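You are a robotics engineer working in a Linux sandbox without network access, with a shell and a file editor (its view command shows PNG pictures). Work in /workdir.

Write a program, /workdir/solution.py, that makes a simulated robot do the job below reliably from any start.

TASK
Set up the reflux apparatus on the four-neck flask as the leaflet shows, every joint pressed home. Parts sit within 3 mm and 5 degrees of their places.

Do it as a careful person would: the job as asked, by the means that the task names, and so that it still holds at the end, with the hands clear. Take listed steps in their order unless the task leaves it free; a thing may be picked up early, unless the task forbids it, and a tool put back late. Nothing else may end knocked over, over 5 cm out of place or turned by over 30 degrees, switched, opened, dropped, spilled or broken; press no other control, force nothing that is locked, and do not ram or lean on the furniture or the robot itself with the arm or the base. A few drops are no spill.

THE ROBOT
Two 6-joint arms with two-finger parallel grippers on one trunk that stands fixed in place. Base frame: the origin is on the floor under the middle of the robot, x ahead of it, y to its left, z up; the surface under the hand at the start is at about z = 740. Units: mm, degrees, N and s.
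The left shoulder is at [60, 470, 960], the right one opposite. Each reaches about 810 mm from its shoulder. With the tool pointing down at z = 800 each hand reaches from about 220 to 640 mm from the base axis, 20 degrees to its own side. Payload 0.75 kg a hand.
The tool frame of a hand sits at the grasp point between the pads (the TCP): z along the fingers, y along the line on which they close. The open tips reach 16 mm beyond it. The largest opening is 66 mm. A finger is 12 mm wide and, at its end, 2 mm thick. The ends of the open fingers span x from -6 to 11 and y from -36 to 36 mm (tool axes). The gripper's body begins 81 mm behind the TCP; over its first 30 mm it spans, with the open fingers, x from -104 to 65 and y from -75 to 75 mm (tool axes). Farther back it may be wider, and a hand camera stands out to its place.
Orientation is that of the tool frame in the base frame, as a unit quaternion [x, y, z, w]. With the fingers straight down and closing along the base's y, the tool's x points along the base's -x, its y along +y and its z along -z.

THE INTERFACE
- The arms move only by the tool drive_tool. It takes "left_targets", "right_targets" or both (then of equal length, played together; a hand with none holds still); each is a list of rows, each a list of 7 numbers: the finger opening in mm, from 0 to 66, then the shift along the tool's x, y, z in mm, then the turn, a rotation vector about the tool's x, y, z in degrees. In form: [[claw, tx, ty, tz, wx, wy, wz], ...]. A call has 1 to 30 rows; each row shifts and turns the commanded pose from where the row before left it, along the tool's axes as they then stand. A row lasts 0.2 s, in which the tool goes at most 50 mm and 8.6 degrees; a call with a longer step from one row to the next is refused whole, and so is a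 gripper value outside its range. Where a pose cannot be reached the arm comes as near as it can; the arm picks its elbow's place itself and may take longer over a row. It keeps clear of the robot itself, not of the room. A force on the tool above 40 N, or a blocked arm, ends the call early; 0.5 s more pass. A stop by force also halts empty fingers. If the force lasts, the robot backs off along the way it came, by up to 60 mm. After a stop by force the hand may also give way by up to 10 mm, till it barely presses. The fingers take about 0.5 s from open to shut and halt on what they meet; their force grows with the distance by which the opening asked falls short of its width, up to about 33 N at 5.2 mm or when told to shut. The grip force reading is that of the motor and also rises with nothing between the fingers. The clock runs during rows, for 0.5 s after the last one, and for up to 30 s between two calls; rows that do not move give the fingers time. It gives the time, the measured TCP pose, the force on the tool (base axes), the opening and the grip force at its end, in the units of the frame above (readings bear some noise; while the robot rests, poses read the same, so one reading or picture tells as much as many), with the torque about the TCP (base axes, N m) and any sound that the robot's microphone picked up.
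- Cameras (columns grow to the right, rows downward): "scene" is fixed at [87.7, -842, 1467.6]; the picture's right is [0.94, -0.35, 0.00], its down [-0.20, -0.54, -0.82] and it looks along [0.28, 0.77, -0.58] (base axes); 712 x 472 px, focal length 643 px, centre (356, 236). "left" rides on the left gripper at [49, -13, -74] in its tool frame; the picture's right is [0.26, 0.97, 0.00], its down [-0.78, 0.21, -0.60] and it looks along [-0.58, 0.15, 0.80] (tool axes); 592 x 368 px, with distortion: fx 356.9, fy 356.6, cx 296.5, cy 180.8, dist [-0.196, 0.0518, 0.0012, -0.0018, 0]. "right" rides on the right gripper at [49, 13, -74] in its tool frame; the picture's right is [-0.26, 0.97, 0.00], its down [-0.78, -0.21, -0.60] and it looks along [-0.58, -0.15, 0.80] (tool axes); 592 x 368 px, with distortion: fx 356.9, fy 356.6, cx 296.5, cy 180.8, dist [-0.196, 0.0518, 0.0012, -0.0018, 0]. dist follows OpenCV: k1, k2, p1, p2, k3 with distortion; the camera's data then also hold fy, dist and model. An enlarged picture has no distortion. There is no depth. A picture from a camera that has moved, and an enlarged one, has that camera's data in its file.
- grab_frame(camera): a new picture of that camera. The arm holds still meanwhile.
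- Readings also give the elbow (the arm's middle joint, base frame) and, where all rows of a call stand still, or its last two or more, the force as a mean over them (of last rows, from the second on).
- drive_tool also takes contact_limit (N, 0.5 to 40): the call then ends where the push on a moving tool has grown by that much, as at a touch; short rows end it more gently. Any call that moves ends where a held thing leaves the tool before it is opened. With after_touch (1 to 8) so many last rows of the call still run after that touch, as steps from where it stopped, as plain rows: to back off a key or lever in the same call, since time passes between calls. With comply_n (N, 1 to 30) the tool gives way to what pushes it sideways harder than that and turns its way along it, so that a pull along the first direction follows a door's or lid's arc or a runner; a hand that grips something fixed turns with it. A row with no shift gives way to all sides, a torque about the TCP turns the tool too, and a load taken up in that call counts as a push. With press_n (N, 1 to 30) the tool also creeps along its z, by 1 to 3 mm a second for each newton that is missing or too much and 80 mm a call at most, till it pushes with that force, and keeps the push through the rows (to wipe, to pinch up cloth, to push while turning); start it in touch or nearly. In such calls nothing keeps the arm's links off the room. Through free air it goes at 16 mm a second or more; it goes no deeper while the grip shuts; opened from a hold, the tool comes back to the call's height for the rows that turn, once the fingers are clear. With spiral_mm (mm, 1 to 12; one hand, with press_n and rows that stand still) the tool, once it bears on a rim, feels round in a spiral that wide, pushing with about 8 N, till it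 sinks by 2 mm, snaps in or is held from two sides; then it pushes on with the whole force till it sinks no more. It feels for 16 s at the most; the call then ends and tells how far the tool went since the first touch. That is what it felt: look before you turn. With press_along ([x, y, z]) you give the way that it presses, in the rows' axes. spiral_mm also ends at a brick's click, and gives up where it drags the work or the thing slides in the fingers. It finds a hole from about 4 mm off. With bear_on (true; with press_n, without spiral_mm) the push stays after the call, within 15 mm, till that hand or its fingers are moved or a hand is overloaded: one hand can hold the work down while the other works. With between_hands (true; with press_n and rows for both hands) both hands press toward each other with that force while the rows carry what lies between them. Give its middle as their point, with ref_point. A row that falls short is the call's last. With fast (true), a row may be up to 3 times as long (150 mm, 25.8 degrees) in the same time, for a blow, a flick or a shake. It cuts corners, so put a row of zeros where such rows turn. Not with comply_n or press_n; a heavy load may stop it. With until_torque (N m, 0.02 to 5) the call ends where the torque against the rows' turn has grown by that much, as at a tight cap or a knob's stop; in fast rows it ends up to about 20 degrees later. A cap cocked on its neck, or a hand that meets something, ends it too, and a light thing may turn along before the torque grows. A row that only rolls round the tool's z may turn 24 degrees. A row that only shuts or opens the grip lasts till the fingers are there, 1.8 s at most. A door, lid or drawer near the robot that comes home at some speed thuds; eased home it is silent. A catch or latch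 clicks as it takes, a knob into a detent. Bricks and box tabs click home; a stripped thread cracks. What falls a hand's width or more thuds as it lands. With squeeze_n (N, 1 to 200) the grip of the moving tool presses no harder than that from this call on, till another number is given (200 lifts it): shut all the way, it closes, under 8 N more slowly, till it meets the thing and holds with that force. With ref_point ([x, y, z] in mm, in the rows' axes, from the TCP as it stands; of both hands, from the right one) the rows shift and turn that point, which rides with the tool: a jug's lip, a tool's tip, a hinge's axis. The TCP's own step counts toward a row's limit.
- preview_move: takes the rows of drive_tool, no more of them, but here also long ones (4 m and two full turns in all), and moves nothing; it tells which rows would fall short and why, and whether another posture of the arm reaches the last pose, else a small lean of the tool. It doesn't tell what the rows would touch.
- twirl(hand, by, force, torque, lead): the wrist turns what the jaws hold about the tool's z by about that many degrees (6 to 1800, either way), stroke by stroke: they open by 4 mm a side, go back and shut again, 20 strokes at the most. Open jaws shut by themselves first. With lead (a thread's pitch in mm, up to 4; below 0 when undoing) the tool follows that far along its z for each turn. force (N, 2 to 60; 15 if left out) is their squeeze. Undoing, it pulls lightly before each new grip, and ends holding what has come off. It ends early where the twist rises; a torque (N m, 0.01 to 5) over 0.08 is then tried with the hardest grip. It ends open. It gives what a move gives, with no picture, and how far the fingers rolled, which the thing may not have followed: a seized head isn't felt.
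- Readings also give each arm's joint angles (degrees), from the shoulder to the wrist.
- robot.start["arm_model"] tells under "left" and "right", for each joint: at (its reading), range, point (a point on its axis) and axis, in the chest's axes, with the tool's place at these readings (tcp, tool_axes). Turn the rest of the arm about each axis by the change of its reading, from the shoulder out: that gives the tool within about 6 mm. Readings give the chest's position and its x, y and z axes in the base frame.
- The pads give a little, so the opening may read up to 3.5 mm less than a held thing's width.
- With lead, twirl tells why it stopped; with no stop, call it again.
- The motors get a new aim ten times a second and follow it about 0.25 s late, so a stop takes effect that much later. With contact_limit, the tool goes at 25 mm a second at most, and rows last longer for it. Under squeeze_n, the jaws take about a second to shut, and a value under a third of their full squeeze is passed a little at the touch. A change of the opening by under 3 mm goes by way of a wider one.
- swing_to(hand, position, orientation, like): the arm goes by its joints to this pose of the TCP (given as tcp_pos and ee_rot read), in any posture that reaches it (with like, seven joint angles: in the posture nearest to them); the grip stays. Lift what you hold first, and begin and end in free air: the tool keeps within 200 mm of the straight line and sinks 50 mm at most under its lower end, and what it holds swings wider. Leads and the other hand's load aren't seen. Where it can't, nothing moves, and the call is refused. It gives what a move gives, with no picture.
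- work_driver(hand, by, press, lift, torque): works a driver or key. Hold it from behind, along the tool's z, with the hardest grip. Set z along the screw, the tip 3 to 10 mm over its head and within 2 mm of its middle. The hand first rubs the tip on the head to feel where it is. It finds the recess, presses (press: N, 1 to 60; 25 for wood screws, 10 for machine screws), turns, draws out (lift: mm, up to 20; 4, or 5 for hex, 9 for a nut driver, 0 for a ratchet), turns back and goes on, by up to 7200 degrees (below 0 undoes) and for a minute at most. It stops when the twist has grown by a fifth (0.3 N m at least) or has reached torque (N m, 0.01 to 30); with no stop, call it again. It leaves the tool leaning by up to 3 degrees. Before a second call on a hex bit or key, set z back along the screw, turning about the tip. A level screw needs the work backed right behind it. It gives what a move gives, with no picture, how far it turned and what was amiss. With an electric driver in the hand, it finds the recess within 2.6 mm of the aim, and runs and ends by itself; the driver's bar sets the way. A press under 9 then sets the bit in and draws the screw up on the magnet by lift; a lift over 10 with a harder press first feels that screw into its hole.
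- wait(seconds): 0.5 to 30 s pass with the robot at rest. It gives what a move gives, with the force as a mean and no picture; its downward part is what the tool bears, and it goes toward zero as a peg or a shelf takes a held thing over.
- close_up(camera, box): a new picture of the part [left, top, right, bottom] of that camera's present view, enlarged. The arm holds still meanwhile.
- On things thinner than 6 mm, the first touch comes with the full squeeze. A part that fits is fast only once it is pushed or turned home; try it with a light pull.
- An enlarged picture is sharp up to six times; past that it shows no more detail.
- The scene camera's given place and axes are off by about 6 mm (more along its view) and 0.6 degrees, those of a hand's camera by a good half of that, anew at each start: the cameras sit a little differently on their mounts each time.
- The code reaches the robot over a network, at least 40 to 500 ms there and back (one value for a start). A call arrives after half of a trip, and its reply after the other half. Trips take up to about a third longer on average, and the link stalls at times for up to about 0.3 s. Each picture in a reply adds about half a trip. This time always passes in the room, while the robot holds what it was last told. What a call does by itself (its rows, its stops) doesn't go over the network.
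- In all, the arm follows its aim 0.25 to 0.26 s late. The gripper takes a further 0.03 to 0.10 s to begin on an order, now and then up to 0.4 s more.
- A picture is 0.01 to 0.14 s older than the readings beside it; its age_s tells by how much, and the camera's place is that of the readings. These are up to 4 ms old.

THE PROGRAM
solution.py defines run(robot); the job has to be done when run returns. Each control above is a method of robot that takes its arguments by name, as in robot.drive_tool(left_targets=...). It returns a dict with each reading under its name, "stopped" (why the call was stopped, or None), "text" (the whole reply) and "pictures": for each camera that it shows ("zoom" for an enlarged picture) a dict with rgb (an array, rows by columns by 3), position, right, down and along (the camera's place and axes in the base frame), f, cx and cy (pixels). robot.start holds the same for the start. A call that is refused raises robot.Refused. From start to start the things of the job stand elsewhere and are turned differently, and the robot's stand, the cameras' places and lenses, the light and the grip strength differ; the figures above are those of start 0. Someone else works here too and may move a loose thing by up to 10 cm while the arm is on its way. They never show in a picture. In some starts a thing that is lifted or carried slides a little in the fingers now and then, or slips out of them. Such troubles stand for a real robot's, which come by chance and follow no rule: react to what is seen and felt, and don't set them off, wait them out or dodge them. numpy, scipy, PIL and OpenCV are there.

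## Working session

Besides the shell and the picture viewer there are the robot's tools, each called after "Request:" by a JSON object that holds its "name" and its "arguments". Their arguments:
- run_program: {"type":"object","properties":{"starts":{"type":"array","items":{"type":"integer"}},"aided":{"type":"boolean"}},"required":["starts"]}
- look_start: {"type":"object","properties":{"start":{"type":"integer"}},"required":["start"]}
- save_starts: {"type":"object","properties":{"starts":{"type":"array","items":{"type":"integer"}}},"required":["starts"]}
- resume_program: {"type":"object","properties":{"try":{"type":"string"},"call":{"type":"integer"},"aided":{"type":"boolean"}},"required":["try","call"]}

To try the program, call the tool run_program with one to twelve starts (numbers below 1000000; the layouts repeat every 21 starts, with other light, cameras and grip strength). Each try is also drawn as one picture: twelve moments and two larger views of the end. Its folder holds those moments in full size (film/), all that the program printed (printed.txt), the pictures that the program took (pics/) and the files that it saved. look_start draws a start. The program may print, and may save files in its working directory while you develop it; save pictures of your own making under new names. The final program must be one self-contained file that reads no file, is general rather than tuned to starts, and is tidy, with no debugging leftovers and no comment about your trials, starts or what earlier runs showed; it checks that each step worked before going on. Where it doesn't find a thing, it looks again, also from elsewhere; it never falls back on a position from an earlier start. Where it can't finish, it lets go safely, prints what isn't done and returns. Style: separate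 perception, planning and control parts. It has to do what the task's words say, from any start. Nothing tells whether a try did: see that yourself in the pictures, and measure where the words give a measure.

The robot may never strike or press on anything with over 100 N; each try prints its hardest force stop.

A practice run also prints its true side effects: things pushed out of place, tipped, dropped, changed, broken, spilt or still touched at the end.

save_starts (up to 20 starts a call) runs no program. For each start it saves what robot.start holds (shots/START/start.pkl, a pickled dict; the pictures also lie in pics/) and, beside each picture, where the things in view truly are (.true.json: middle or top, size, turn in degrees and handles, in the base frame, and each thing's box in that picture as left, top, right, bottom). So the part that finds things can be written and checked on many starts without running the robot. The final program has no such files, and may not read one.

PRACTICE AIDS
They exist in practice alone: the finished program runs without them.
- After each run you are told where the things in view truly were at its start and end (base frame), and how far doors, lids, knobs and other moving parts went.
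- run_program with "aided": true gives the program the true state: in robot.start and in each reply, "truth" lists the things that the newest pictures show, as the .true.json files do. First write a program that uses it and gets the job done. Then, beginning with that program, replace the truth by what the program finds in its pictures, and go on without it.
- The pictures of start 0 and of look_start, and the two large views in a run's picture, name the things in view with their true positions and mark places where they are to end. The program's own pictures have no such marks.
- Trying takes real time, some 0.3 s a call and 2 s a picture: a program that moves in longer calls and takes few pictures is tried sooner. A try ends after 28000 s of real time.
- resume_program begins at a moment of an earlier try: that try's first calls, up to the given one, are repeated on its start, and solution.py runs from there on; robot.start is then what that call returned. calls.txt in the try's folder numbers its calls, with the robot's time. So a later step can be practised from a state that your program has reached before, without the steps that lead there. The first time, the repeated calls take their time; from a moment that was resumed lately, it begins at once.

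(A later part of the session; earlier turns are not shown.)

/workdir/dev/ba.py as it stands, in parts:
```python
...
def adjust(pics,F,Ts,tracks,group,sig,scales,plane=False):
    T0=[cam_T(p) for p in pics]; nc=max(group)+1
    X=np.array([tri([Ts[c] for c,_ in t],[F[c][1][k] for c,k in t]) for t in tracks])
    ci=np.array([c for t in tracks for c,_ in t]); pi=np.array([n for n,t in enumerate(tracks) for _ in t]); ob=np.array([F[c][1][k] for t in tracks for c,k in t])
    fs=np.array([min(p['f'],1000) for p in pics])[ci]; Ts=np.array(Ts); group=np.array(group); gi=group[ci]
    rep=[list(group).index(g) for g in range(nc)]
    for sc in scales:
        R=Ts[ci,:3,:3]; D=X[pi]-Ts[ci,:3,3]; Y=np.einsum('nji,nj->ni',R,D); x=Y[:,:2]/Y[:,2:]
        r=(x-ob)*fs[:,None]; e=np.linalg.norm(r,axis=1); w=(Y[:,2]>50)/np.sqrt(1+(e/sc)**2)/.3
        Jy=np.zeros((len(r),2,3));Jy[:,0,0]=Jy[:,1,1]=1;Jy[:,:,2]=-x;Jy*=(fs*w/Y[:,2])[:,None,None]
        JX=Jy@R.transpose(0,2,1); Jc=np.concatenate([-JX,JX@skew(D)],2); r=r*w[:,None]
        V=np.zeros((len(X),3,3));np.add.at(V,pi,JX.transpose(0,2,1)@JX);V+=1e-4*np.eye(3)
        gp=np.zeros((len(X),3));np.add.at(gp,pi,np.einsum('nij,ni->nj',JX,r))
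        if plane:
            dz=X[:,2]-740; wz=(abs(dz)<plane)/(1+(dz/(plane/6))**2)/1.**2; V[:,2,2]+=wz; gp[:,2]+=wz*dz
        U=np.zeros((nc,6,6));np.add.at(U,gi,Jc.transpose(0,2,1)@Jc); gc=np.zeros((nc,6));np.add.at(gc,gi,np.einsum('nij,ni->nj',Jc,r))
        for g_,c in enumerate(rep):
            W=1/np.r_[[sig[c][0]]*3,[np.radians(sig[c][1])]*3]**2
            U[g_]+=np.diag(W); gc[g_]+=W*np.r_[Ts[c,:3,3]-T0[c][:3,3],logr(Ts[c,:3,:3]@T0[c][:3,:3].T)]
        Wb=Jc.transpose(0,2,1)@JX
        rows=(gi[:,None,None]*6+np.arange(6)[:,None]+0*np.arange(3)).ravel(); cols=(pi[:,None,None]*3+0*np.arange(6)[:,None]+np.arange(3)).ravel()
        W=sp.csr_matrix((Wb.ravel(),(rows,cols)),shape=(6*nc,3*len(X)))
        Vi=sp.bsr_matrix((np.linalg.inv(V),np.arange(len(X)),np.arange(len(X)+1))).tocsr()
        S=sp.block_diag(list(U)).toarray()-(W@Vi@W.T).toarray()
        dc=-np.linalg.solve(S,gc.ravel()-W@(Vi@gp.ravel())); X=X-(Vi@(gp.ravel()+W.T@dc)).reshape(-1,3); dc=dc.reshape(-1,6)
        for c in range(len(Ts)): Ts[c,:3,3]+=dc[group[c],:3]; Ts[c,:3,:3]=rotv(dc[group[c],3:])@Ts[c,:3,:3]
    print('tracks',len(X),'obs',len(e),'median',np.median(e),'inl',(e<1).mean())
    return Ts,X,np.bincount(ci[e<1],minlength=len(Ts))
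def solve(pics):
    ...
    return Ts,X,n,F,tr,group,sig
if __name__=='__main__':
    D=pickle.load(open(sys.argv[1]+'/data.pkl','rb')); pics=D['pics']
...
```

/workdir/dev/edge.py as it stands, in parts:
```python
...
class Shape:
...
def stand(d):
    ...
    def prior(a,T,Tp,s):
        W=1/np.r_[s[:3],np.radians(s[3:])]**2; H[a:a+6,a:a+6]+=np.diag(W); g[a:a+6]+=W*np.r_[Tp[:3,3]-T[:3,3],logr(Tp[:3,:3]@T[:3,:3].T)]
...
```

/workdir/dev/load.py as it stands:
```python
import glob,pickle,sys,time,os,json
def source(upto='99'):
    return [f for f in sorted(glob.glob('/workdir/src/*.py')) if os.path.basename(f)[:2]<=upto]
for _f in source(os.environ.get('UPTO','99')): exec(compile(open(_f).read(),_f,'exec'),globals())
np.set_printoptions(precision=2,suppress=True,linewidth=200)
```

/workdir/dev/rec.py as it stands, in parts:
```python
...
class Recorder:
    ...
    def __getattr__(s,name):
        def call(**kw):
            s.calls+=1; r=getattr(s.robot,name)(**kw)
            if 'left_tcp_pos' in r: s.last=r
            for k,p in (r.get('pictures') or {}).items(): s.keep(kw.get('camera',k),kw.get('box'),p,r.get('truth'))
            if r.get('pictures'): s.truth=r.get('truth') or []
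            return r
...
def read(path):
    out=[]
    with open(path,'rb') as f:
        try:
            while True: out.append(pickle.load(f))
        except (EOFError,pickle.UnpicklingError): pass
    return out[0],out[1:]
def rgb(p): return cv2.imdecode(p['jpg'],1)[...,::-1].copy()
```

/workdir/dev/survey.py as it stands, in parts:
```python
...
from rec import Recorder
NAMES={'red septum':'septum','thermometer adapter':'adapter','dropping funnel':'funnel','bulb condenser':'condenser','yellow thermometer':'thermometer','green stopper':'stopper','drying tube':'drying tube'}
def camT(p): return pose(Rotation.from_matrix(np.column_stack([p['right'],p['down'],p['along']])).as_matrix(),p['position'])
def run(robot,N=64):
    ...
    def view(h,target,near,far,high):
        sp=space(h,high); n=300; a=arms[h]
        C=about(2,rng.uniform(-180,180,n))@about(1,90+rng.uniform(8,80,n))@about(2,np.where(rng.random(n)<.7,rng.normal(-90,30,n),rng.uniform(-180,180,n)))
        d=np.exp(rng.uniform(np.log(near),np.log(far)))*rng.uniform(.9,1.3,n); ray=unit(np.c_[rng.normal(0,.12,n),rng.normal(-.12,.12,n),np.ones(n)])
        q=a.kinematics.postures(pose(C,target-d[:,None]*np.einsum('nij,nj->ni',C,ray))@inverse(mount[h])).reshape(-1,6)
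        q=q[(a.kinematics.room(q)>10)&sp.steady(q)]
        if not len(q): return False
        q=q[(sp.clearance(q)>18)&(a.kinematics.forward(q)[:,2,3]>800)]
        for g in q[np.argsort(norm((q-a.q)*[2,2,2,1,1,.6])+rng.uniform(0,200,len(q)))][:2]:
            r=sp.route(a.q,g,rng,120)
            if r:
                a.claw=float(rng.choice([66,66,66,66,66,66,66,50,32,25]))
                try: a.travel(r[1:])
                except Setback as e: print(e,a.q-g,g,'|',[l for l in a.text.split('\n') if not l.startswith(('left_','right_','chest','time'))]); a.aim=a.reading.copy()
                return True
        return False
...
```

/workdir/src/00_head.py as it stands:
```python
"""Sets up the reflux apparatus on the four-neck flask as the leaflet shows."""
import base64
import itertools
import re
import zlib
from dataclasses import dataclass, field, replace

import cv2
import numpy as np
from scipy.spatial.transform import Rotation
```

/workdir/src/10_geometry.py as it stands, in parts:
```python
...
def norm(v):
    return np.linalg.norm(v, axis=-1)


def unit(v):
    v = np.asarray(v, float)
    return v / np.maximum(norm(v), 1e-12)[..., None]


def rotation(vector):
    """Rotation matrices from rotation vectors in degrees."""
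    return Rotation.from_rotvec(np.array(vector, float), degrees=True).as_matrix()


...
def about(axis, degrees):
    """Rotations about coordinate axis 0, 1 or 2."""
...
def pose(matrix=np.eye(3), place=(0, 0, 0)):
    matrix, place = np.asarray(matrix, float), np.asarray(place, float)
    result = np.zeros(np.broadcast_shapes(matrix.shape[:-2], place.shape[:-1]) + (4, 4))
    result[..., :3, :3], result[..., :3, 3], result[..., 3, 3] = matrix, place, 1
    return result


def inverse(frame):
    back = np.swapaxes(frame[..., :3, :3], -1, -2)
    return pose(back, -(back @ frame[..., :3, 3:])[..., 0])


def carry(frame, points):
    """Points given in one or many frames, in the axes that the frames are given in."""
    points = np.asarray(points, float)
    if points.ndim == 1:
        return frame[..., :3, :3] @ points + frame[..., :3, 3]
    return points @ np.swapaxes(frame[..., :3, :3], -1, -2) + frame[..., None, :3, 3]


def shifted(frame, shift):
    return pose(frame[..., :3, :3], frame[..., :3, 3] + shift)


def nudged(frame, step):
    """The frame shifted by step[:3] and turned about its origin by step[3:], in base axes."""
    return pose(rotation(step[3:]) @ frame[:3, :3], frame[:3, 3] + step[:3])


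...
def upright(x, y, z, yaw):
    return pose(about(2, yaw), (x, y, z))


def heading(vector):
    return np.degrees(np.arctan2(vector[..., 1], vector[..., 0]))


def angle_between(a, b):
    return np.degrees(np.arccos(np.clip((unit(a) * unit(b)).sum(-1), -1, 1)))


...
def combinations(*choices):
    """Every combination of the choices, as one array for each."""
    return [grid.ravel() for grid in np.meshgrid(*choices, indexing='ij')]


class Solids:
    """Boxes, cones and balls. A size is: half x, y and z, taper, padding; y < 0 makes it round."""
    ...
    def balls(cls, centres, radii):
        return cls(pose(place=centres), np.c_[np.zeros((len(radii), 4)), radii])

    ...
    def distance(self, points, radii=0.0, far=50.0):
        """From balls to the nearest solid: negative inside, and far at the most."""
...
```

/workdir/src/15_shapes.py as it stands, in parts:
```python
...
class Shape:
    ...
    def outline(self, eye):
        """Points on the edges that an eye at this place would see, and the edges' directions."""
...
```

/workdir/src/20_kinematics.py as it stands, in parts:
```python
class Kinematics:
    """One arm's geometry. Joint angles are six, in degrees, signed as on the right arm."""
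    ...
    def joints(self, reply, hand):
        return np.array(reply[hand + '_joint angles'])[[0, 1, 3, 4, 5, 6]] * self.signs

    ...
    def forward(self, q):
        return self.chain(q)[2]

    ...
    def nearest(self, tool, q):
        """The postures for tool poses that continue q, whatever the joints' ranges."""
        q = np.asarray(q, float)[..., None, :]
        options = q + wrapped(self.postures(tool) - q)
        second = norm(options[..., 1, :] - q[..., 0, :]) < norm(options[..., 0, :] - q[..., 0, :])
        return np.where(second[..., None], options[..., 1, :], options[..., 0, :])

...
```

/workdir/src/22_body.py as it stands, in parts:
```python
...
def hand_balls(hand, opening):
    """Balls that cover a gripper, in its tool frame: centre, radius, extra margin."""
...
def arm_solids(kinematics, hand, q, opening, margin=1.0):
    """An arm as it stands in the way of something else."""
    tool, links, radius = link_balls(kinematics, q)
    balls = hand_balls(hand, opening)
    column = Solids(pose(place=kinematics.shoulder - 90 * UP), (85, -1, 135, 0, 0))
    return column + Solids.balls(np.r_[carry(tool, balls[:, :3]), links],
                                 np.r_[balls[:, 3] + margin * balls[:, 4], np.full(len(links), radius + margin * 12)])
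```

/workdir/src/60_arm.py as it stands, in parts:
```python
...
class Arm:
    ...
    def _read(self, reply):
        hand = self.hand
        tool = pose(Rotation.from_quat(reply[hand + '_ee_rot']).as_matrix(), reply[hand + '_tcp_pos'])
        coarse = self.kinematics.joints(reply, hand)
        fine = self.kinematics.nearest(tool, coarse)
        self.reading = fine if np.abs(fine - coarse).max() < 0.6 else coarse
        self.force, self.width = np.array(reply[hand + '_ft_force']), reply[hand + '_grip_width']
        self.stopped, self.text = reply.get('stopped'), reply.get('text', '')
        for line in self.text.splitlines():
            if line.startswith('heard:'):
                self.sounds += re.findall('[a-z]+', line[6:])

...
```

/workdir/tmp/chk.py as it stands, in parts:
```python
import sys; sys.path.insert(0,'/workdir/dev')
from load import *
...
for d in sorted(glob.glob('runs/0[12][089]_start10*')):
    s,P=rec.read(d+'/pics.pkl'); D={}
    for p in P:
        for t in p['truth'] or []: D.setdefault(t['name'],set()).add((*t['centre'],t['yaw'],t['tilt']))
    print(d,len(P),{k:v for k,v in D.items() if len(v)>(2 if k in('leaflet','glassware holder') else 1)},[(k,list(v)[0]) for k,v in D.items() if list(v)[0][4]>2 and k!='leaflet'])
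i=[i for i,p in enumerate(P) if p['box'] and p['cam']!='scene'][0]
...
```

```bash
cd /workdir && cat > src/30_pictures.py <<'E'
# --------------------------------------------------------------------------
# Perception: pictures
# --------------------------------------------------------------------------
class Picture:
    """A picture with its lens. Points and rays are in the camera's frame; a ray is (x / z, y / z)."""

    def __init__(self, camera, data):
        self.camera, self.rgb = camera, data['rgb']
        self.size = np.array(self.rgb.shape[1::-1])
        self.focal = np.array([data['f'], data.get('fy', data['f'])])
        self.centre = np.array([data['cx'], data['cy']])
        self.lens = np.array(data.get('dist', np.zeros(5)), float)
        axes = np.column_stack([data['right'], data['down'], data['along']])
        self.stated = pose(Rotation.from_matrix(axes).as_matrix(), data['position'])

    def _bend(self, rays):
        k1, k2, p1, p2, _ = self.lens
        x, y, square = rays[..., 0], rays[..., 1], (rays ** 2).sum(-1)
        skew = np.stack([2 * p1 * x * y + p2 * (square + 2 * x * x), 2 * p2 * x * y + p1 * (square + 2 * y * y)], -1)
        return rays * (k1 * square + k2 * square ** 2)[..., None] + skew

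    def pixels(self, points):
        rays = points[..., :2] / np.maximum(points[..., 2:], 1e-3)
        return (rays + self._bend(np.clip(rays, -1.3, 1.3))) * self.focal + self.centre

    def rays(self, pixels):
        rays = bent = (pixels - self.centre) / self.focal
        for _ in range(12):
            rays = bent - self._bend(rays)
        return rays

    def shows(self, points, border=0.0):
        pixels = self.pixels(points)
        return (points[..., 2] > 20) & ((pixels > border) & (pixels < self.size - border)).all(-1)

    @cached_property
    def tones(self):
        """Smoothed colours on a scale on which the grain is even."""
        return 22 * np.sqrt(cv2.GaussianBlur(self.rgb.astype('f4'), (0, 0), 0.7) + 10)

    def edges_near(self, pixels, along, reach):
        """The best edge within reach across each given pixel and direction, and its weight."""
        across = along[:, ::-1] * [1, -1]
        count = int(2 * reach.max()) + 3
        steps = np.arange(-count, count + 1) / 2
        grid = (pixels - 0.5)[:, None, None] + across[:, None, None] * steps[:, None, None]
        grid = (grid + along[:, None, None] * [[-1.5], [0], [1.5]]).reshape(len(pixels), -1, 2).astype('f4')
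        tones = cv2.remap(self.tones, grid, None, cv2.INTER_LINEAR, borderMode=cv2.BORDER_REPLICATE)
        tones = tones.reshape(len(pixels), -1, 3, 3).mean(2)
        slope = norm(tones[:, 2:] - tones[:, :-2]) / np.sqrt(3)
        before, here, after = slope[:, :-2], slope[:, 1:-1], slope[:, 2:]
        share = steps[2:-2] / reach[:, None]
        merit = ((here > before) & (here >= after) & (np.abs(share) <= 1)) * np.minimum(here, 15)
        best = np.arange(len(pixels)), (merit * np.exp(-1.4 * share ** 2)).argmax(1)
        bend = np.minimum(before[best] - 2 * here[best] + after[best], -1e-6)
        offset = steps[2:-2][best[1]] + np.clip((before[best] - after[best]) / bend / 4, -0.5, 0.5)
        return pixels + offset[:, None] * across, np.clip((merit[best] - 1.5) / 5, 0, 1)


def in_sight(points, eye, screens, clear=0.0):
    """Whether an eye sees points past the solids; what lies within clear of a point hides nothing."""
    steps = np.array([0.7, 1.5, 3, 5, 8, 12, 17, 23, 30, 38, 48, 60, 74, 90, 108, 128, 150, 175, 200, 230, 260])
    ways = points[:, None] + unit(eye - points)[:, None] * steps[:, None]
    between = (steps > clear) & (steps < norm(eye - points)[:, None] - 25)
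    return ~((screens.distance(ways, far=1.0) < -0.15) & between).any(1)


def visible_outline(picture, eye, shape, frame, screens):
    """Points on a thing's edges that a picture shows, and their directions, in the thing's frame."""
    relative = inverse(eye) @ frame
    points, directions = shape.outline(inverse(relative)[:3, 3])
    shown = picture.shows(carry(relative, points), 5)
    shown[shown] = in_sight(carry(frame, points[shown]), eye[:3, 3], screens)
    return points[shown], directions[shown]


def edge_lines(picture, relative, points, directions, reach):
    """Finds a thing's edges within reach mm. A line holds a point of the thing, and the normal,
    the offset and the weight of the line of rays on which that point was seen."""
    seen = carry(relative, points)
    ahead = seen + 0.1 * directions @ relative[:3, :3].T
    pixels, scale = picture.pixels(seen), picture.focal[0] / seen[:, 2]
    reach = np.maximum(reach * scale, 1.5)
    found, weight = picture.edges_near(pixels, unit(picture.pixels(ahead) - pixels), reach)
    weight /= 1 + (norm(found - pixels) / (0.35 * reach)) ** 2
    weight *= picture.focal[0] ** 2 / (10 * (0.5 ** 2 + (0.15 * scale) ** 2))
    normals = unit(ahead[:, :2] / ahead[:, 2:] - seen[:, :2] / seen[:, 2:])[:, ::-1] * [1, -1]
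    return np.c_[points, normals, (picture.rays(found) * normals).sum(1), weight]
E
sed -i 's/^from dataclasses import dataclass, field, replace/from dataclasses import dataclass, field, replace\nfrom functools import cached_property/' src/00_head.py
cat > dev/sfm.py <<'E'
"""stage 1: SIFT bundle adjustment of a survey run -> sfm.pkl"""
import sys; sys.path.insert(0,'/workdir/dev')
from load import *
import rec, scipy.sparse as sp
cv2.setNumThreads(1)
def skew(v):
    K=np.zeros(v.shape[:-1]+(3,3));K[...,0,1]=-v[...,2];K[...,0,2]=v[...,1];K[...,1,0]=v[...,2];K[...,1,2]=-v[...,0];K[...,2,0]=-v[...,1];K[...,2,1]=v[...,0];return K
def load_run(d):
    start,P=rec.read(d+'/pics.pkl'); K={h:Kinematics(start,h) for h in HANDS}; pics=[]; keys={}
    for p in P:
        pic=Picture(p['cam'],dict(p,rgb=rec.rgb(p))); pic.raw=p; pic.q={}
        for h in HANDS:
            r=p['read']; T=pose(Rotation.from_quat(r[h+'_ee_rot']).as_matrix(),r[h+'_tcp_pos']); c=K[h].joints(r,h); f=K[h].nearest(T,c); pic.q[h]=f if abs(f-c).max()<.6 else c
        pic.width={h:p['read'][h+'_grip_width'] for h in HANDS}
        key='scene' if p['cam']=='scene' else (p['cam'],*np.round(pic.q[p['cam']],1))
        pic.g=keys.setdefault(key,len(keys)); pics.append(pic)
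    return start,K,pics
def feats(p):
    g=cv2.cvtColor(p.rgb,cv2.COLOR_RGB2GRAY)
    k,d=cv2.SIFT_create(1500,contrastThreshold=0.012,enable_precise_upscale=True).detectAndCompute(g,None)
    if d is None: return np.zeros((0,2)),np.zeros((0,128),'f4')
    uv=np.array([x.pt for x in k])+.5; d=np.sqrt(d/d.sum(1,keepdims=True)); return p.rays(uv),d.astype('f4')
def dirs(T,x): return unit(np.c_[x,np.ones(len(x))]@T[:3,:3].T)
def pairs(pics,Ts,k):
    G=np.stack(combinations(np.arange(220,720,25.),np.arange(-900,900,25.),[745.]),1); V=np.array([p.shows(carry(inverse(Ts[p.g]),G)) for p in pics]); n=len(pics)
    D=np.array([Ts[p.g][:3,3]-G for p in pics]); S=np.array([np.log(p.focal[0]/norm(d)) for p,d in zip(pics,D)]); D=unit(D); out=set()
    for i in range(n):
        s=(V&V[i])*np.exp(((D*D[i]).sum(-1)-1)/.15-(S-S[i])**2/.8); s=s.sum(1)/np.sqrt(V.sum(1)+1); s[[norm(Ts[p.g][:3,3]-Ts[pics[i].g][:3,3])<20 for p in pics]]=0
        out|={(max(i,j),min(i,j)) for j in np.argsort(-s)[:k] if s[j]>0}
    return sorted(out)
def match(pics,F,Ts,gate,ratio,k):
    out=[]
    for i,j in pairs(pics,Ts,k):
        if min(len(F[i][0]),len(F[j][0]))<10: continue
        Ti,Tj=Ts[pics[i].g],Ts[pics[j].g]; S=F[i][1]@F[j][1].T; b=Ti[:3,3]-Tj[:3,3]; di=dirs(Ti,F[i][0]); dj=dirs(Tj,F[j][0])
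        S*=np.abs(unit(np.cross(di,b)).astype('f4')@dj.T.astype('f4'))<gate
        a=S.argmax(1); r=np.arange(len(a)); s1=S[r,a].copy(); mutual=s1>=S.max(0)[a]; S[r,a]=0; s2=S.max(1)
        ok=mutual&((2-2*s1)<ratio**2*(2-2*s2))&(s1>.92); I=r[ok];J=a[ok]
        c=(di[I]*dj[J]).sum(1); t=(-(di[I]@b)+c*(dj[J]@b))/(1-c*c+1e-9); X=Ti[:3,3]+t[:,None]*di[I]; m=(t>110)&(X[:,2]>670)&(X[:,2]<1050)&(t<1500)&(X[:,0]>170)&(X[:,0]<820); I=I[m];J=J[m]
        if len(I)<10: continue
        if gate>.01:
            E,m=cv2.findEssentialMat(F[i][0][I],F[j][0][J],np.eye(3),cv2.RANSAC,.99,1/357,300)
            if m is None or m.sum()<13: continue
            m=m.ravel()>0; I=I[m];J=J[m]
        out+=[((i,x),(j,y)) for x,y in zip(I,J)]
    par={}
    def f(x):
        while par.setdefault(x,x)!=x: par[x]=par[par[x]]; x=par[x]
        return x
    for a,b in out: par[f(a)]=f(b)
    tr={}
    for x in list(par): tr.setdefault(f(x),[]).append(x)
    tr=[t for t in tr.values() if len({pics[c].g for c,_ in t})>=3 and len({c for c,_ in t})==len(t)]
    ci=np.array([c for t in tr for c,_ in t]); pi=np.array([n for n,t in enumerate(tr) for _ in t]); ob=np.array([F[c][0][k] for t in tr for c,k in t])
    return dict(gi=np.array([p.g for p in pics])[ci],ci=ci,pi=pi,ob=ob,fs=np.array([min(p.focal[0],800) for p in pics])[ci])
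def triangulate(O,Ts):
    T=Ts[O['gi']]; d=unit(np.einsum('nij,nj->ni',T[:,:3,:3],np.c_[O['ob'],np.ones(len(T))])); M=np.eye(3)-d[:,:,None]*d[:,None]; n=O['pi'].max()+1
    A=np.zeros((n,3,3));b=np.zeros((n,3)); np.add.at(A,O['pi'],M); np.add.at(b,O['pi'],np.einsum('nij,nj->ni',M,T[:,:3,3])); return np.linalg.solve(A+1e-9*np.eye(3),b[...,None])[...,0]
def system(O,Ts,X,sc,plane=0):
    gi,pi,ob,fs=O['gi'],O['pi'],O['ob'],O['fs']; nc=len(Ts)
    R=Ts[gi,:3,:3]; D=X[pi]-Ts[gi,:3,3]; Y=np.einsum('nji,nj->ni',R,D); x=Y[:,:2]/Y[:,2:]
    r=(x-ob)*fs[:,None]; e=norm(r); w=(Y[:,2]>50)/np.sqrt(1+(e/sc)**2)/max(.35,sc/3)
    Jy=np.zeros((len(r),2,3));Jy[:,0,0]=Jy[:,1,1]=1;Jy[:,:,2]=-x;Jy*=(fs*w/Y[:,2])[:,None,None]
    JX=Jy@R.transpose(0,2,1); Jc=np.concatenate([-JX,JX@skew(D)*np.pi/180],2); r=r*w[:,None]
    V=np.zeros((len(X),3,3));np.add.at(V,pi,JX.transpose(0,2,1)@JX);V+=1e-4*np.eye(3); gp=np.zeros((len(X),3));np.add.at(gp,pi,np.einsum('nij,ni->nj',JX,r))
    if plane: dz=X[:,2]-740; wz=(abs(dz)<plane)/(1+(dz/(plane/6))**2)/max(1,plane/3)**2; V[:,2,2]+=wz; gp[:,2]+=wz*dz
    U=np.zeros((nc,6,6));np.add.at(U,gi,Jc.transpose(0,2,1)@Jc); gc=np.zeros((nc,6));np.add.at(gc,gi,np.einsum('nij,ni->nj',Jc,r))
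    rows=(gi[:,None,None]*6+np.arange(6)[:,None]+0*np.arange(3)).ravel(); cols=(pi[:,None,None]*3+0*np.arange(6)[:,None]+np.arange(3)).ravel()
    W=sp.csr_matrix(((Jc.transpose(0,2,1)@JX).ravel(),(rows,cols)),shape=(6*nc,3*len(X))); Vi=sp.bsr_matrix((np.linalg.inv(V),np.arange(len(X)),np.arange(len(X)+1))).tocsr()
    return sp.block_diag(list(U)).toarray()-(W@Vi@W.T).toarray(),-(gc.ravel()-W@(Vi@gp.ravel())),(lambda dc:X-(Vi@(gp.ravel()+W.T@dc)).reshape(-1,3)),e
class Model:
    """kinematic prior: x = per arm (theta6, mount6)"""
    SIG=np.array([1.5,1.5,1.5,3,3,3,5,5,6,.4,.4,.4])
    def __init__(s,K,pics):
        s.K=K; s.rep=[next(p for p in pics if p.g==g) for g in range(max(p.g for p in pics)+1)]; s.x={h:np.zeros(12) for h in HANDS}
        s.m={h:next(inverse(K[h].forward(p.q[h]))@p.stated for p in pics if p.camera==h) for h in HANDS}
    def cam(s,p,x=None):
        h=p.camera
        if h=='scene': return p.stated
        x=s.x[h] if x is None else x; return s.K[h].forward(p.q[h]+x[:6])@s.m[h]@pose(rotation(x[9:]),x[6:9])
    def add(s,H,g,Ts,at,sig=(2.5,.5)):
        for i,p in enumerate(s.rep):
            C=s.cam(p); r=gap(Ts[i],C); idx=np.arange(6*i,6*i+6); J=np.eye(6); W=1/np.repeat((6,.6) if p.camera=='scene' else sig,3)**2
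            if p.camera!='scene':
                J=np.c_[J,-np.stack([gap(C,s.cam(p,s.x[p.camera]+e*.01))*100 for e in np.eye(12)],1)]; idx=np.r_[idx,at+12*HANDS.index(p.camera)+np.arange(12)]
            H[np.ix_(idx,idx)]+=J.T@(J*W[:,None]); g[idx]+=J.T@(W*r)
        i=at+np.arange(24); H[i,i]+=np.tile(s.SIG**-2,2); g[i]-=np.tile(s.SIG**-2,2)*np.r_[s.x['left'],s.x['right']]
    def up(s,d): s.x['left']+=d[:12]; s.x['right']+=d[12:24]
def adjust(O,Ts,M,scales,X=None,plane=0):
    X=triangulate(O,Ts) if X is None else X; n=6*len(Ts)
    for sc in scales:
        S,b,back,e=system(O,Ts,X,sc,plane); H=np.zeros((n+24,n+24)); g=np.zeros(n+24); H[:n,:n]=S; g[:n]=b; M.add(H,g,Ts,n)
        d=np.linalg.solve(H,g); X=back(d[:n]); M.up(d[n:]); Ts[:]=[nudged(T,v) for T,v in zip(Ts,d[:n].reshape(-1,6))]
    return X,e
if __name__=='__main__':
  for d in sys.argv[1:]:
    t0=time.time(); start,K,pics=load_run(d); F=[feats(p) for p in pics]; M=Model(K,pics); Ts=np.array([p.stated for p in M.rep])
    O=match(pics,F,Ts,.13,.75,8); X,e=adjust(O,Ts,M,[40,30,20,10,5,3,2,1,1]); a=(len(e),(e<1).mean())
    O=match(pics,F,Ts,.012,.8,12); X,e=adjust(O,Ts,M,[5,3,2,1,1],plane=12)
    O=match(pics,F,Ts,.004,.85,16); X,e=adjust(O,Ts,M,[2,1,1,.5,.5],plane=4); n=np.bincount(O['gi'][e<1],minlength=len(Ts))
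    print(d,'first',a,'last',len(e),round((e<1).mean(),2),np.median(e).round(2),'views',len(n),'weak',(n<15).sum(),'scene',n[pics[0].g if pics[0].camera=='scene' else [p.g for p in pics if p.camera=='scene'][0]],round(time.time()-t0)); print(M.x,flush=True)
    pickle.dump(dict(O=O,Ts=Ts,X=X,x=M.x,n=n),open(d+'/sfm.pkl','wb'))
E
OMP_NUM_THREADS=1 OPENBLAS_NUM_THREADS=1 python3 dev/sfm.py runs/018_start1008 & OMP_NUM_THREADS=1 OPENBLAS_NUM_THREADS=1 python3 dev/sfm.py runs/018_start1009; wait
```

```text
runs/018_start1008 first (3743, np.float64(0.9185145605129575)) last 6486 0.83 0.27 views 75 weak 11 scene 932 44
{'left': array([-1.17,  0.37,  0.22,  3.07,  0.94,  2.46, -1.18, -1.36, -3.85, -0.37, -0.02,  0.05]), 'right': array([ 0.58,  0.28, -0.12, -1.36,  1.34, -0.45,  0.65,  0.25,  2.98, -0.52,  0.07,  0.04])}
runs/018_start1009 first (5145, np.float64(0.92555879494655)) last 9558 0.82 0.29 views 71 weak 12 scene 1710 47
{'left': array([ 0.52,  0.1 ,  0.31, -0.04,  0.85, -0.82,  0.6 , -1.35,  1.8 , -0.31, -0.2 , -0.17]), 'right': array([ 0.69,  0.41,  0.21, -0.08, -2.05,  1.63, -0.36,  5.38, -4.56,  0.24,  0.03,  0.06])}
```

```bash
cd /workdir && export OMP_NUM_THREADS=1 OPENBLAS_NUM_THREADS=1; (python3 dev/sfm.py runs/019_start10* > tmp/sfm1.log 2>&1 &) ; (python3 dev/sfm.py runs/020_start10* > tmp/sfm2.log 2>&1 &) ; cat > dev/fitthings.py <<'E'
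"""stage 2: things' poses by edges, jointly with the SIFT points -> fit.pkl"""
from sfm import *
from survey import NAMES
def from_truth(t):
    c=np.array(t['centre'],float); n=NAMES.get(t['name'])
    if n:
        s=PARTS[n]; off={'funnel':3.5,'condenser':10.5}.get(n,0); L=210 if n=='thermometer' else s.length
        T=pose(about(2,t['yaw']+180*(n=='funnel'))@about(1,180*(t['tilt']>170)),c)@pose(place=(0,-off,-L/2)); return n,T
    if t['name']=='glassware holder': return ('rack' if t['size'][2]<50 else 'holder'),upright(*c[:2],740,t['yaw']+90)
    if t['name']=='leaflet': return 'leaflet %d'%c[1],upright(*c[:2],740,t['yaw']+90)
    return None,None
shape_of=lambda k:SHAPES['leaflet' if k[:4]=='leaf' else k]
def finger_solids(K,M,p,h=None):
    h=h or p.camera; b=hand_balls(h,p.width[h]); b=b[b[:,2]>-70]; return Solids.balls(carry(K[h].forward(p.q[h]+M.x[h][:6]),b[:,:3]),b[:,3]+1.5)
def screens_for(K,M,p,poses,others,T=None,margin=0):
    S=others
    for k,F in poses.items(): S=S+shape_of(k).solids.at(F)
    for h in HANDS:
        if h==p.camera: S=S+(finger_solids(K,M,p) if T is None else finger_solids(K,M,p).at(T@inverse(M.cam(p))))
        else: S=S+arm_solids(K[h],h,p.q[h]+M.x[h][:6],p.width[h],margin)
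    return S
def jac(L,C,F):
    Xw=carry(F,L[:,:3]); Y=carry(inverse(C),Xw); x=Y[:,:2]/Y[:,2:]; n=L[:,3:5]; JX=(np.c_[n,-(n*x).sum(1)]/Y[:,2:])@C[:3,:3].T
    return L[:,5]-(n*x).sum(1),-np.c_[JX,np.cross(Xw-C[:3,3],JX)*np.pi/180],np.c_[JX,np.cross(Xw-F[:3,3],JX)*np.pi/180]
def quick(views,shape,F,reaches,prior=None):
    """fit one thing in fixed cameras; returns pose and score"""
    F0=F; S=shape.solids; out=[]
    for p,C in views: out.append(visible_outline(p,C,shape,F,S.at(F)))
    for reach in reaches:
        H=np.diag(1/np.array(prior,float)**2); g=H@gap(F,F0); sc=[]
        for (p,C),(X,D) in zip(views,out):
            if len(X)<5: continue
            L=edge_lines(p,inverse(C)@F,X,D,reach); r,_,J=jac(L,C,F); H+=J.T@(J*L[:,6:]); g+=J.T@(L[:,6]*r)
            z=carry(inverse(C)@F,X)[:,2]; f=p.focal[0]; sc.append(L[:,6]*10*(.25+(.15*f/z)**2)/f**2)
        F=nudged(F,1.3*np.linalg.solve(H,g))
    return F,np.concatenate(sc).mean()
def best_views(pics,Ts,n,X,k,border=40):
    c=[(abs(np.log(p.focal[0]/norm(Ts[p.g][:3,3]-X)/1.2)),i) for i,p in enumerate(pics) if n[p.g]>30 and p.shows(carry(inverse(Ts[p.g]),X),border)]
    return [(pics[i],Ts[pics[i].g]) for _,i in sorted(c)[:k]]
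def others_of(things):
    S=Solids(); 
    for t in things: S+=Solids(upright(*t['centre'],t['yaw']),(*np.array(t['size'])/2,0,0))
    return S
def main(d):
    t0=time.time(); start,K,pics=load_run(d); D=pickle.load(open(d+'/sfm.pkl','rb')); O,Ts,X,n=D['O'],D['Ts'],D['X'],D['n']; M=Model(K,pics); M.x=D['x']
    truth={(t['name'],*t['centre']):t for p in pics for t in p.raw['truth'] or []}; poses={}; T={}; other=[]
    for t in truth.values():
        k,F=from_truth(t)
        if k: poses[k]=F; T[k]=t
        else: other.append(t)
    # gauge: red and green blobs against the truth
    A=[];B=[]
    for k,z,lo,hi in(('septum',25,(170,6),120),('stopper',26,(50,85),90),('thermometer',110,None,0)):
        if lo is None: continue
        c=np.array(T[k]['centre'])+(0,0,(z-PARTS[k].length/2)*np.cos(np.radians(T[k]['tilt']))); Am=np.zeros((3,3));b=np.zeros(3)
        for p,C in best_views(pics,Ts,n,c,14):
            H=cv2.cvtColor(p.rgb,cv2.COLOR_RGB2HSV); h=H[...,0]; m=(((h>lo[0])|(h<lo[1])) if lo[0]>lo[1] else (h>lo[0])&(h<lo[1]))&(H[...,1]>hi)
            _,_,st,ce=cv2.connectedComponentsWithStats(m.astype('u1')); Y=carry(inverse(C),c); s=p.focal[0]/Y[2]; ok=(st[:,4]>300*s*s)&(st[:,4]<1400*s*s)&(norm(ce-p.pixels(Y))<25*s); ok[0]=False
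            if ok.sum()==1: dd=dirs(C,p.rays(ce[ok]+.5))[0]; P=np.eye(3)-np.outer(dd,dd); Am+=P; b+=P@C[:3,3]
        if np.linalg.eigvalsh(Am)[0]>.2: A.append(np.linalg.solve(Am,b)); B.append(c)
    shift=np.mean(np.array(B)-A,0)*[1,1,0]; Ts=shifted(Ts,shift); X=X+shift; log=['shift',(np.array(B)-A).round(1).tolist()]
    others=others_of(other); sig={k:np.array([.35]*3+[.3,.3,.6]) for k in poses}; prior={k:F.copy() for k,F in poses.items()}
    def joint(reaches,names,e=None):
        nonlocal X; N=6*len(Ts); at=N+24
        for reach in reaches:
            S,b,back,_=system(O,Ts,X,.7,4); H=np.zeros((at+6*len(names),)*2); g=np.zeros(len(H)); H[:N,:N]=S; g[:N]=b; M.add(H,g,Ts,N); R=[]
            for p in pics:
                C=Ts[p.g]
                if not hasattr(p,'out'):
                    sc=screens_for(K,M,p,{k:poses[k] for k in poses if k in names},others,C); p.out={k:visible_outline(p,C,shape_of(k),poses[k],sc) for k in names if k[:4]!='leaf'}
                p.fit={}
                for k,(P,Dn) in p.out.items():
                    if len(P)<4: continue
                    L=edge_lines(p,inverse(C)@poses[k],P,Dn,reach); r,Jc,Jo=jac(L,C,poses[k]); J=np.c_[Jc,Jo]; i=np.r_[6*p.g+np.arange(6),at+6*names.index(k)+np.arange(6)]
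                    H[np.ix_(i,i)]+=J.T@(J*L[:,6:]); g[i]+=J.T@(L[:,6]*r); z=carry(inverse(C)@poses[k],P)[:,2]; f=p.focal[0]; p.fit[k]=L[:,6]*10*(.25+(.15*f/z)**2)/f**2
                del p.tones
            for j,k in enumerate(names): i=at+6*j+np.arange(6); H[i,i]+=sig[k]**-2; g[i]+=gap(poses[k],prior[k])/sig[k]**2
            x=np.linalg.solve(H,g); X=back(x[:N]); M.up(x[N:]); Ts[:]=[nudged(C,v) for C,v in zip(Ts,x[:N].reshape(-1,6))]
            for j,k in enumerate(names): poses[k]=nudged(poses[k],x[at+6*j:][:6])
        for p in pics: del p.out
        return H
    for p in pics: p.__dict__['tones']=None; del p.tones
    Picture.__delattr__=lambda s,a:s.__dict__.pop(a,None)
    for k in('holder','rack'):
        v=best_views(pics,Ts,n,poses[k][:3,3],8); c=[quick(v,SHAPES[k],poses[k]@pose(about(2,a)),[4,3,2,1.5],[3,3,1,.1,.1,1]) for a in(0,180)]; b=int(c[1][1]>c[0][1]) if k=='holder' else 0
        prior[k]=poses[k]=poses[k]@pose(about(2,180*b)); log+=[k,b,round(c[0][1],2),round(c[1][1],2)]
    easy=[k for k in poses if T[k]['tilt']<3 or T[k]['tilt']>177]; joint([6,5,4,3],easy); joint([2.5,2],easy)
    xy=pickle.load(open(d+'/stand.pkl','rb')); v=best_views(pics,Ts,n,np.r_[xy[:2],850],8,70)
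    c=[quick(v,SHAPES['stand'],upright(xy[0]+a,xy[1]+b,740,y),[12,10,8,6,4,3,2,2],[30,30,.1,.01,.01,20]) for y in(-16,0,16) for a in(-12,12) for b in(-12,12)]; c.sort(key=lambda c:-c[1])
    poses['stand']=c[0][0]; prior['stand']=c[0][0].copy(); sig['stand']=np.array([5,5,.1,.01,.01,3]); log+=['stand',c[0][0][:2,3].round(1),heading(c[0][0][:3,0]).round(1),np.round([x[1] for x in c[:6]],2)]
    for k in [k for k in poses if k not in easy and k!='stand']:
        t=T[k]; v=best_views(pics,Ts,n,np.array(t['centre'],float),7); off={'funnel':3.5,'condenser':10.5}.get(k,0); s=PARTS[k]
        Fs=[pose(about(2,a)@about(1,t['tilt'])@about(2,r),t['centre'])@pose(place=(0,-off,-s.length/2)) for a in range(0,360,4 if off else 10) for r in(range(0,360,45) if off else [0])]
        c=sorted([quick(v[:3],s,F,[2.5],[.1]*6) for F in Fs],key=lambda c:-c[1])[:25]; c=sorted([quick(v,s,F,[5,4,3,3,2,2,1.5],[5,5,5,4,4,4]) for F,_ in c],key=lambda c:-c[1])
        poses[k]=c[0][0]; prior[k]=c[0][0].copy(); sig[k]=np.full(6,2.); log+=[k,np.round([x[1] for x in c[:25:4]],2),(carry(poses[k],(0,off,s.length/2))-t['centre']).round(1),angle_between(poses[k][:3,2],UP).round(1),t['tilt']]
    names=list(poses); joint([3,2,2],names); H=joint([1.5,1.2,1],names); cov=np.linalg.inv(H)
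    sd=np.array([np.sqrt(np.diag(cov)[6*i:6*i+6]) for i in range(len(Ts))]); q=np.array([np.concatenate([*p.fit.values(),[0]]).mean() for p in pics])
    print(d,round(time.time()-t0),*log,'quality',np.percentile(q,[5,20,50]).round(2),{k[:4]:(gap(prior[k],poses[k])[:3].round(1).tolist()) for k in names if norm(gap(prior[k],poses[k])[:3])>1},flush=True)
    pickle.dump(dict(Ts=Ts,poses=poses,other=other,x=M.x,sd=sd,q=q,n=n,X=X,cov=np.array([cov[6*i:6*i+6,6*i:6*i+6] for i in range(len(Ts))])),open(d+'/fit.pkl','wb'))
def draw(p,C,poses,screens,s=1.5):
    im=cv2.resize(p.rgb[...,::-1],None,fx=s,fy=s,interpolation=cv2.INTER_CUBIC)
    for k,F in poses.items():
        P,_=visible_outline(p,C,shape_of(k),F,screens)
        for u in p.pixels(carry(inverse(C)@F,P)): cv2.circle(im,tuple(np.round((u*s-.5)*16).astype(int)),12,(255,0,255),-1,cv2.LINE_AA,4)
        for l,m in shape_of(k).marks: cv2.circle(im,tuple(np.clip(p.pixels(carry(inverse(C)@F,m))*s,-99,9999).astype(int)),3,(0,200,0),1)
    return im
if __name__=='__main__':
    for d in sys.argv[1:]: main(d)
E
sed -i 's/^    for p in pics: p.__dict__\[.tones.\]=None; del p.tones$//' dev/fitthings.py; cd /workdir && python3 dev/fitthings.py runs/018_start1008
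```

```text
runs/018_start1008 97 shift [[6.1, -1.7, -2.3], [6.3, -1.0, -10.4]] holder 0 0.14 0.14 rack 0 0.06 0.06 stand [ 400.3 -160.8] -0.1 [0.22 0.21 0.21 0.2  0.2  0.19] quality [0.01 0.2  0.29] {'rack': [-0.0, 0.7, 0.8]}
```

```bash
cd /workdir && cat > dev/show.py <<'E'
from fitthings import *
d=sys.argv[1]; start,K,pics=load_run(d); D=pickle.load(open(d+'/fit.pkl','rb')); M=Model(K,pics); M.x=D['x']; o=others_of(D['other'])
idx=[int(a) for a in sys.argv[2:]]; ims=[]
for i in idx:
    p=pics[i]; C=D['Ts'][p.g]; im=draw(p,C,D['poses'],screens_for(K,M,p,D['poses'],o,C),1.3); im=cv2.resize(im,(770,480),interpolation=cv2.INTER_AREA); cv2.putText(im,'%d q%.2f n%d'%(i,D['q'][i],D['n'][p.g]),(5,18),0,.6,(0,0,255),2); ims.append(im)
cv2.imwrite('/workdir/tmp/v.png',np.vstack([np.hstack(ims[i:i+2]) for i in range(0,len(ims),2)]))
E
python3 dev/show.py runs/018_start1008 20 35 50 65 80 95; cat tmp/sfm?.log | grep runs
```

```text
runs/019_start1010 first (6353, np.float64(0.919722965528097)) last 10641 0.83 0.29 views 72 weak 3 scene 405 72
runs/020_start1019 first (6016, np.float64(0.9290226063829787)) last 10132 0.84 0.27 views 73 weak 9 scene 1196 77
```

View /workdir/tmp/v.png

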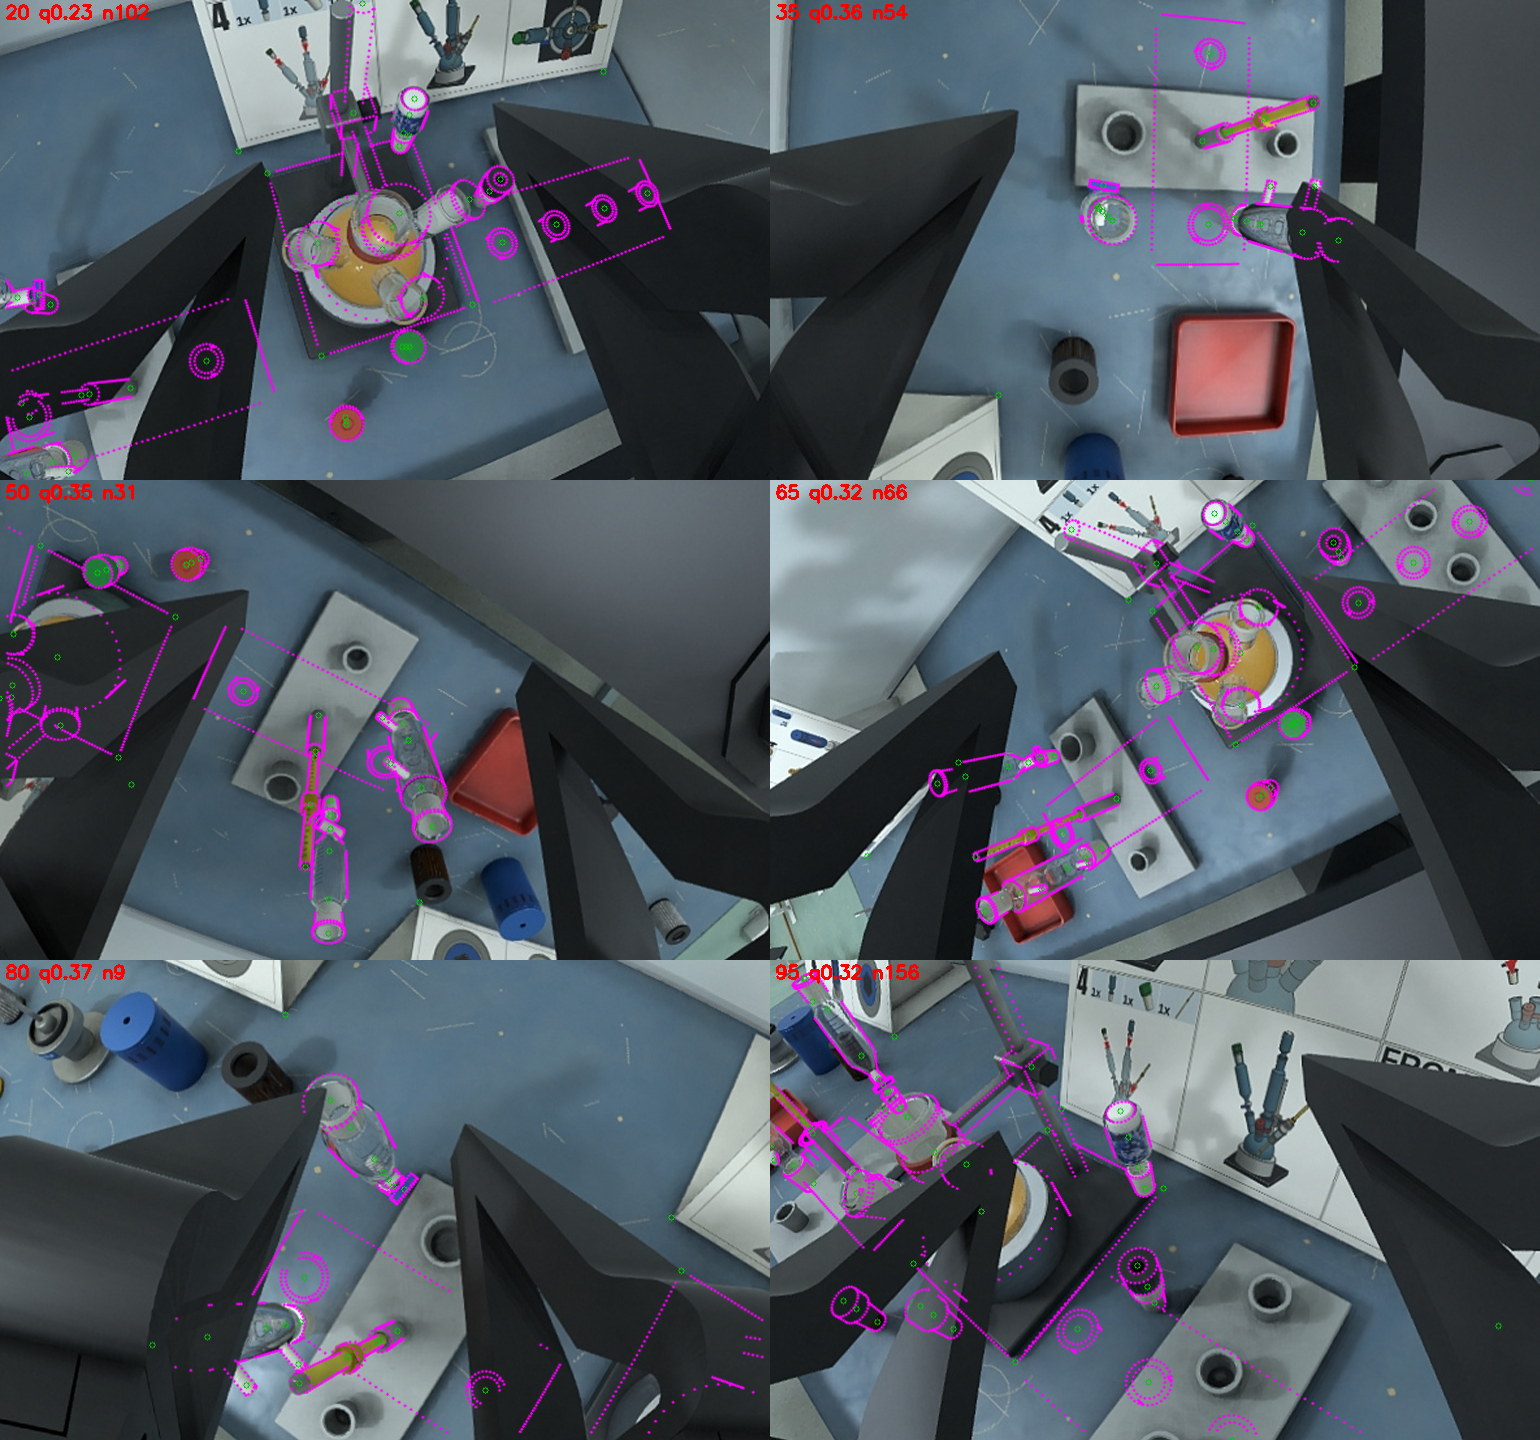

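```bash
cd /workdir && python3 - <<'E'
import re
s=open('src/30_pictures.py').read()
old=s[s.index('def in_sight'):s.index('def visible_outline')]
new='''def in_sight(points, eye, screens, clear=0.0):
    """Whether an eye sees points past the solids; what lies within clear of a point hides nothing."""
    way = norm(eye - points)[:, None]
    steps = np.c_[np.tile(0.7 * np.arange(1, 21) ** 2, (len(way), 1)), way - np.arange(30, 115, 7)]
    passed = points[:, None] + unit(eye - points)[:, None] * steps[..., None]
    return ~((screens.distance(passed, far=1.0) < -0.15) & (steps > clear) & (steps < way - 25)).any(1)


'''
open('src/30_pictures.py','w').write(s.replace(old,new))
s=open('dev/fitthings.py').read()
s=s.replace("else 'holder'),upright(*c[:2],740,t['yaw']+90)","else 'holder'),upright(*c[:2],740,t['yaw'])")
s=s.replace("(('septum',25,(170,6),120),('stopper',26,(50,85),90),('thermometer',110,None,0))","(('septum',25,(170,6),120),('stopper',35,(50,85),90))")
a=s.index("    xy=pickle.load"); b=s.index("    poses['stand']=c[0][0]")
s=s[:a]+'''    xy=pickle.load(open(d+'/stand.pkl','rb')); xy[2]=800; Am=np.zeros((3,3));b=np.zeros(3)
    for p,C in best_views(pics,Ts,n,xy,40):
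        H=cv2.cvtColor(p.rgb,cv2.COLOR_RGB2HSV); m=((H[...,0]>12)&(H[...,0]<23)&(H[...,1]>100)&(H[...,2]>70)); Y=carry(inverse(C),xy); s=p.focal[0]/Y[2]; u=np.argwhere(m)[:,::-1]; u=u[norm(u-p.pixels(Y))<65*s]
        if len(u)>1200*s*s:
            c,r=cv2.minEnclosingCircle(u.astype('f4'))
            if 33<r/s<46: dd=dirs(C,p.rays(np.array([c])+.5))[0]; P=np.eye(3)-np.outer(dd,dd); Am+=P; b+=P@C[:3,3]
    Am[2,2]+=1; b[2]+=803; xy=np.linalg.solve(Am,b); v=best_views(pics,Ts,n,np.r_[xy[:2],850],10,70); log+=['liquid',xy.round(1)]; hide=[finger_solids(K,M,p).at(C@inverse(M.cam(p))) if p.camera!='scene' else Solids() for p,C in v]
    c=[quick(v,SHAPES['stand'],upright(xy[0],xy[1],740,y),[6,5,4,3,2,2],[30,30,.1,.01,.01,20],hide) for y in range(-24,25,4)]; c.sort(key=lambda c:-c[1])
'''+s[b:]
s=s.replace("def quick(views,shape,F,reaches,prior=None):","def quick(views,shape,F,reaches,prior=None,hide=None):").replace("for p,C in views: out.append(visible_outline(p,C,shape,F,S.at(F)))","for i,(p,C) in enumerate(views): out.append(visible_outline(p,C,shape,F,S.at(F)+(hide[i] if hide else Solids())))")
open('dev/fitthings.py','w').write(s)
E
export OMP_NUM_THREADS=1 OPENBLAS_NUM_THREADS=1; python3 dev/fitthings.py runs/018_start1008; python3 dev/show.py runs/018_start1008 20 35 50 65 80 95; cat tmp/sfm?.log | grep runs
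```

```text
runs/018_start1008 107 shift [[6.1, -1.7, -2.3], [6.2, -0.9, -1.5]] holder 0 0.53 0.4 rack 0 0.61 0.61 liquid [ 399.1 -149.6  804.2] stand [ 399.7 -150. ] -0.0 [0.65 0.65 0.65 0.37 0.36 0.36] quality [0.2  0.56 0.62] {}
runs/019_start1010 first (6353, np.float64(0.919722965528097)) last 10641 0.83 0.29 views 72 weak 3 scene 405 72
runs/019_start1011 first (5787, np.float64(0.9296699498876793)) last 11205 0.81 0.29 views 75 weak 13 scene 1747 65
runs/019_start1012 first (5590, np.float64(0.9085867620751341)) last 9764 0.81 0.32 views 73 weak 10 scene 910 46
runs/019_start1013 first (3683, np.float64(0.9361933206625034)) last 7603 0.82 0.29 views 73 weak 9 scene 562 59
runs/020_start1019 first (6016, np.float64(0.9290226063829787)) last 10132 0.84 0.27 views 73 weak 9 scene 1196 77
runs/020_start1020 first (5332, np.float64(0.9193548387096774)) last 9098 0.83 0.28 views 71 weak 7 scene 1016 53
runs/020_start1021 first (5503, np.float64(0.918044702889333)) last 9019 0.85 0.28 views 72 weak 10 scene 655 37
runs/020_start1022 first (4565, np.float64(0.867250821467689)) last 9298 0.81 0.3 views 71 weak 7 scene 487 54
runs/020_start1023 first (6918, np.float64(0.9069095114194854)) last 10652 0.85 0.26 views 68 weak 13 scene 1836 70
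```

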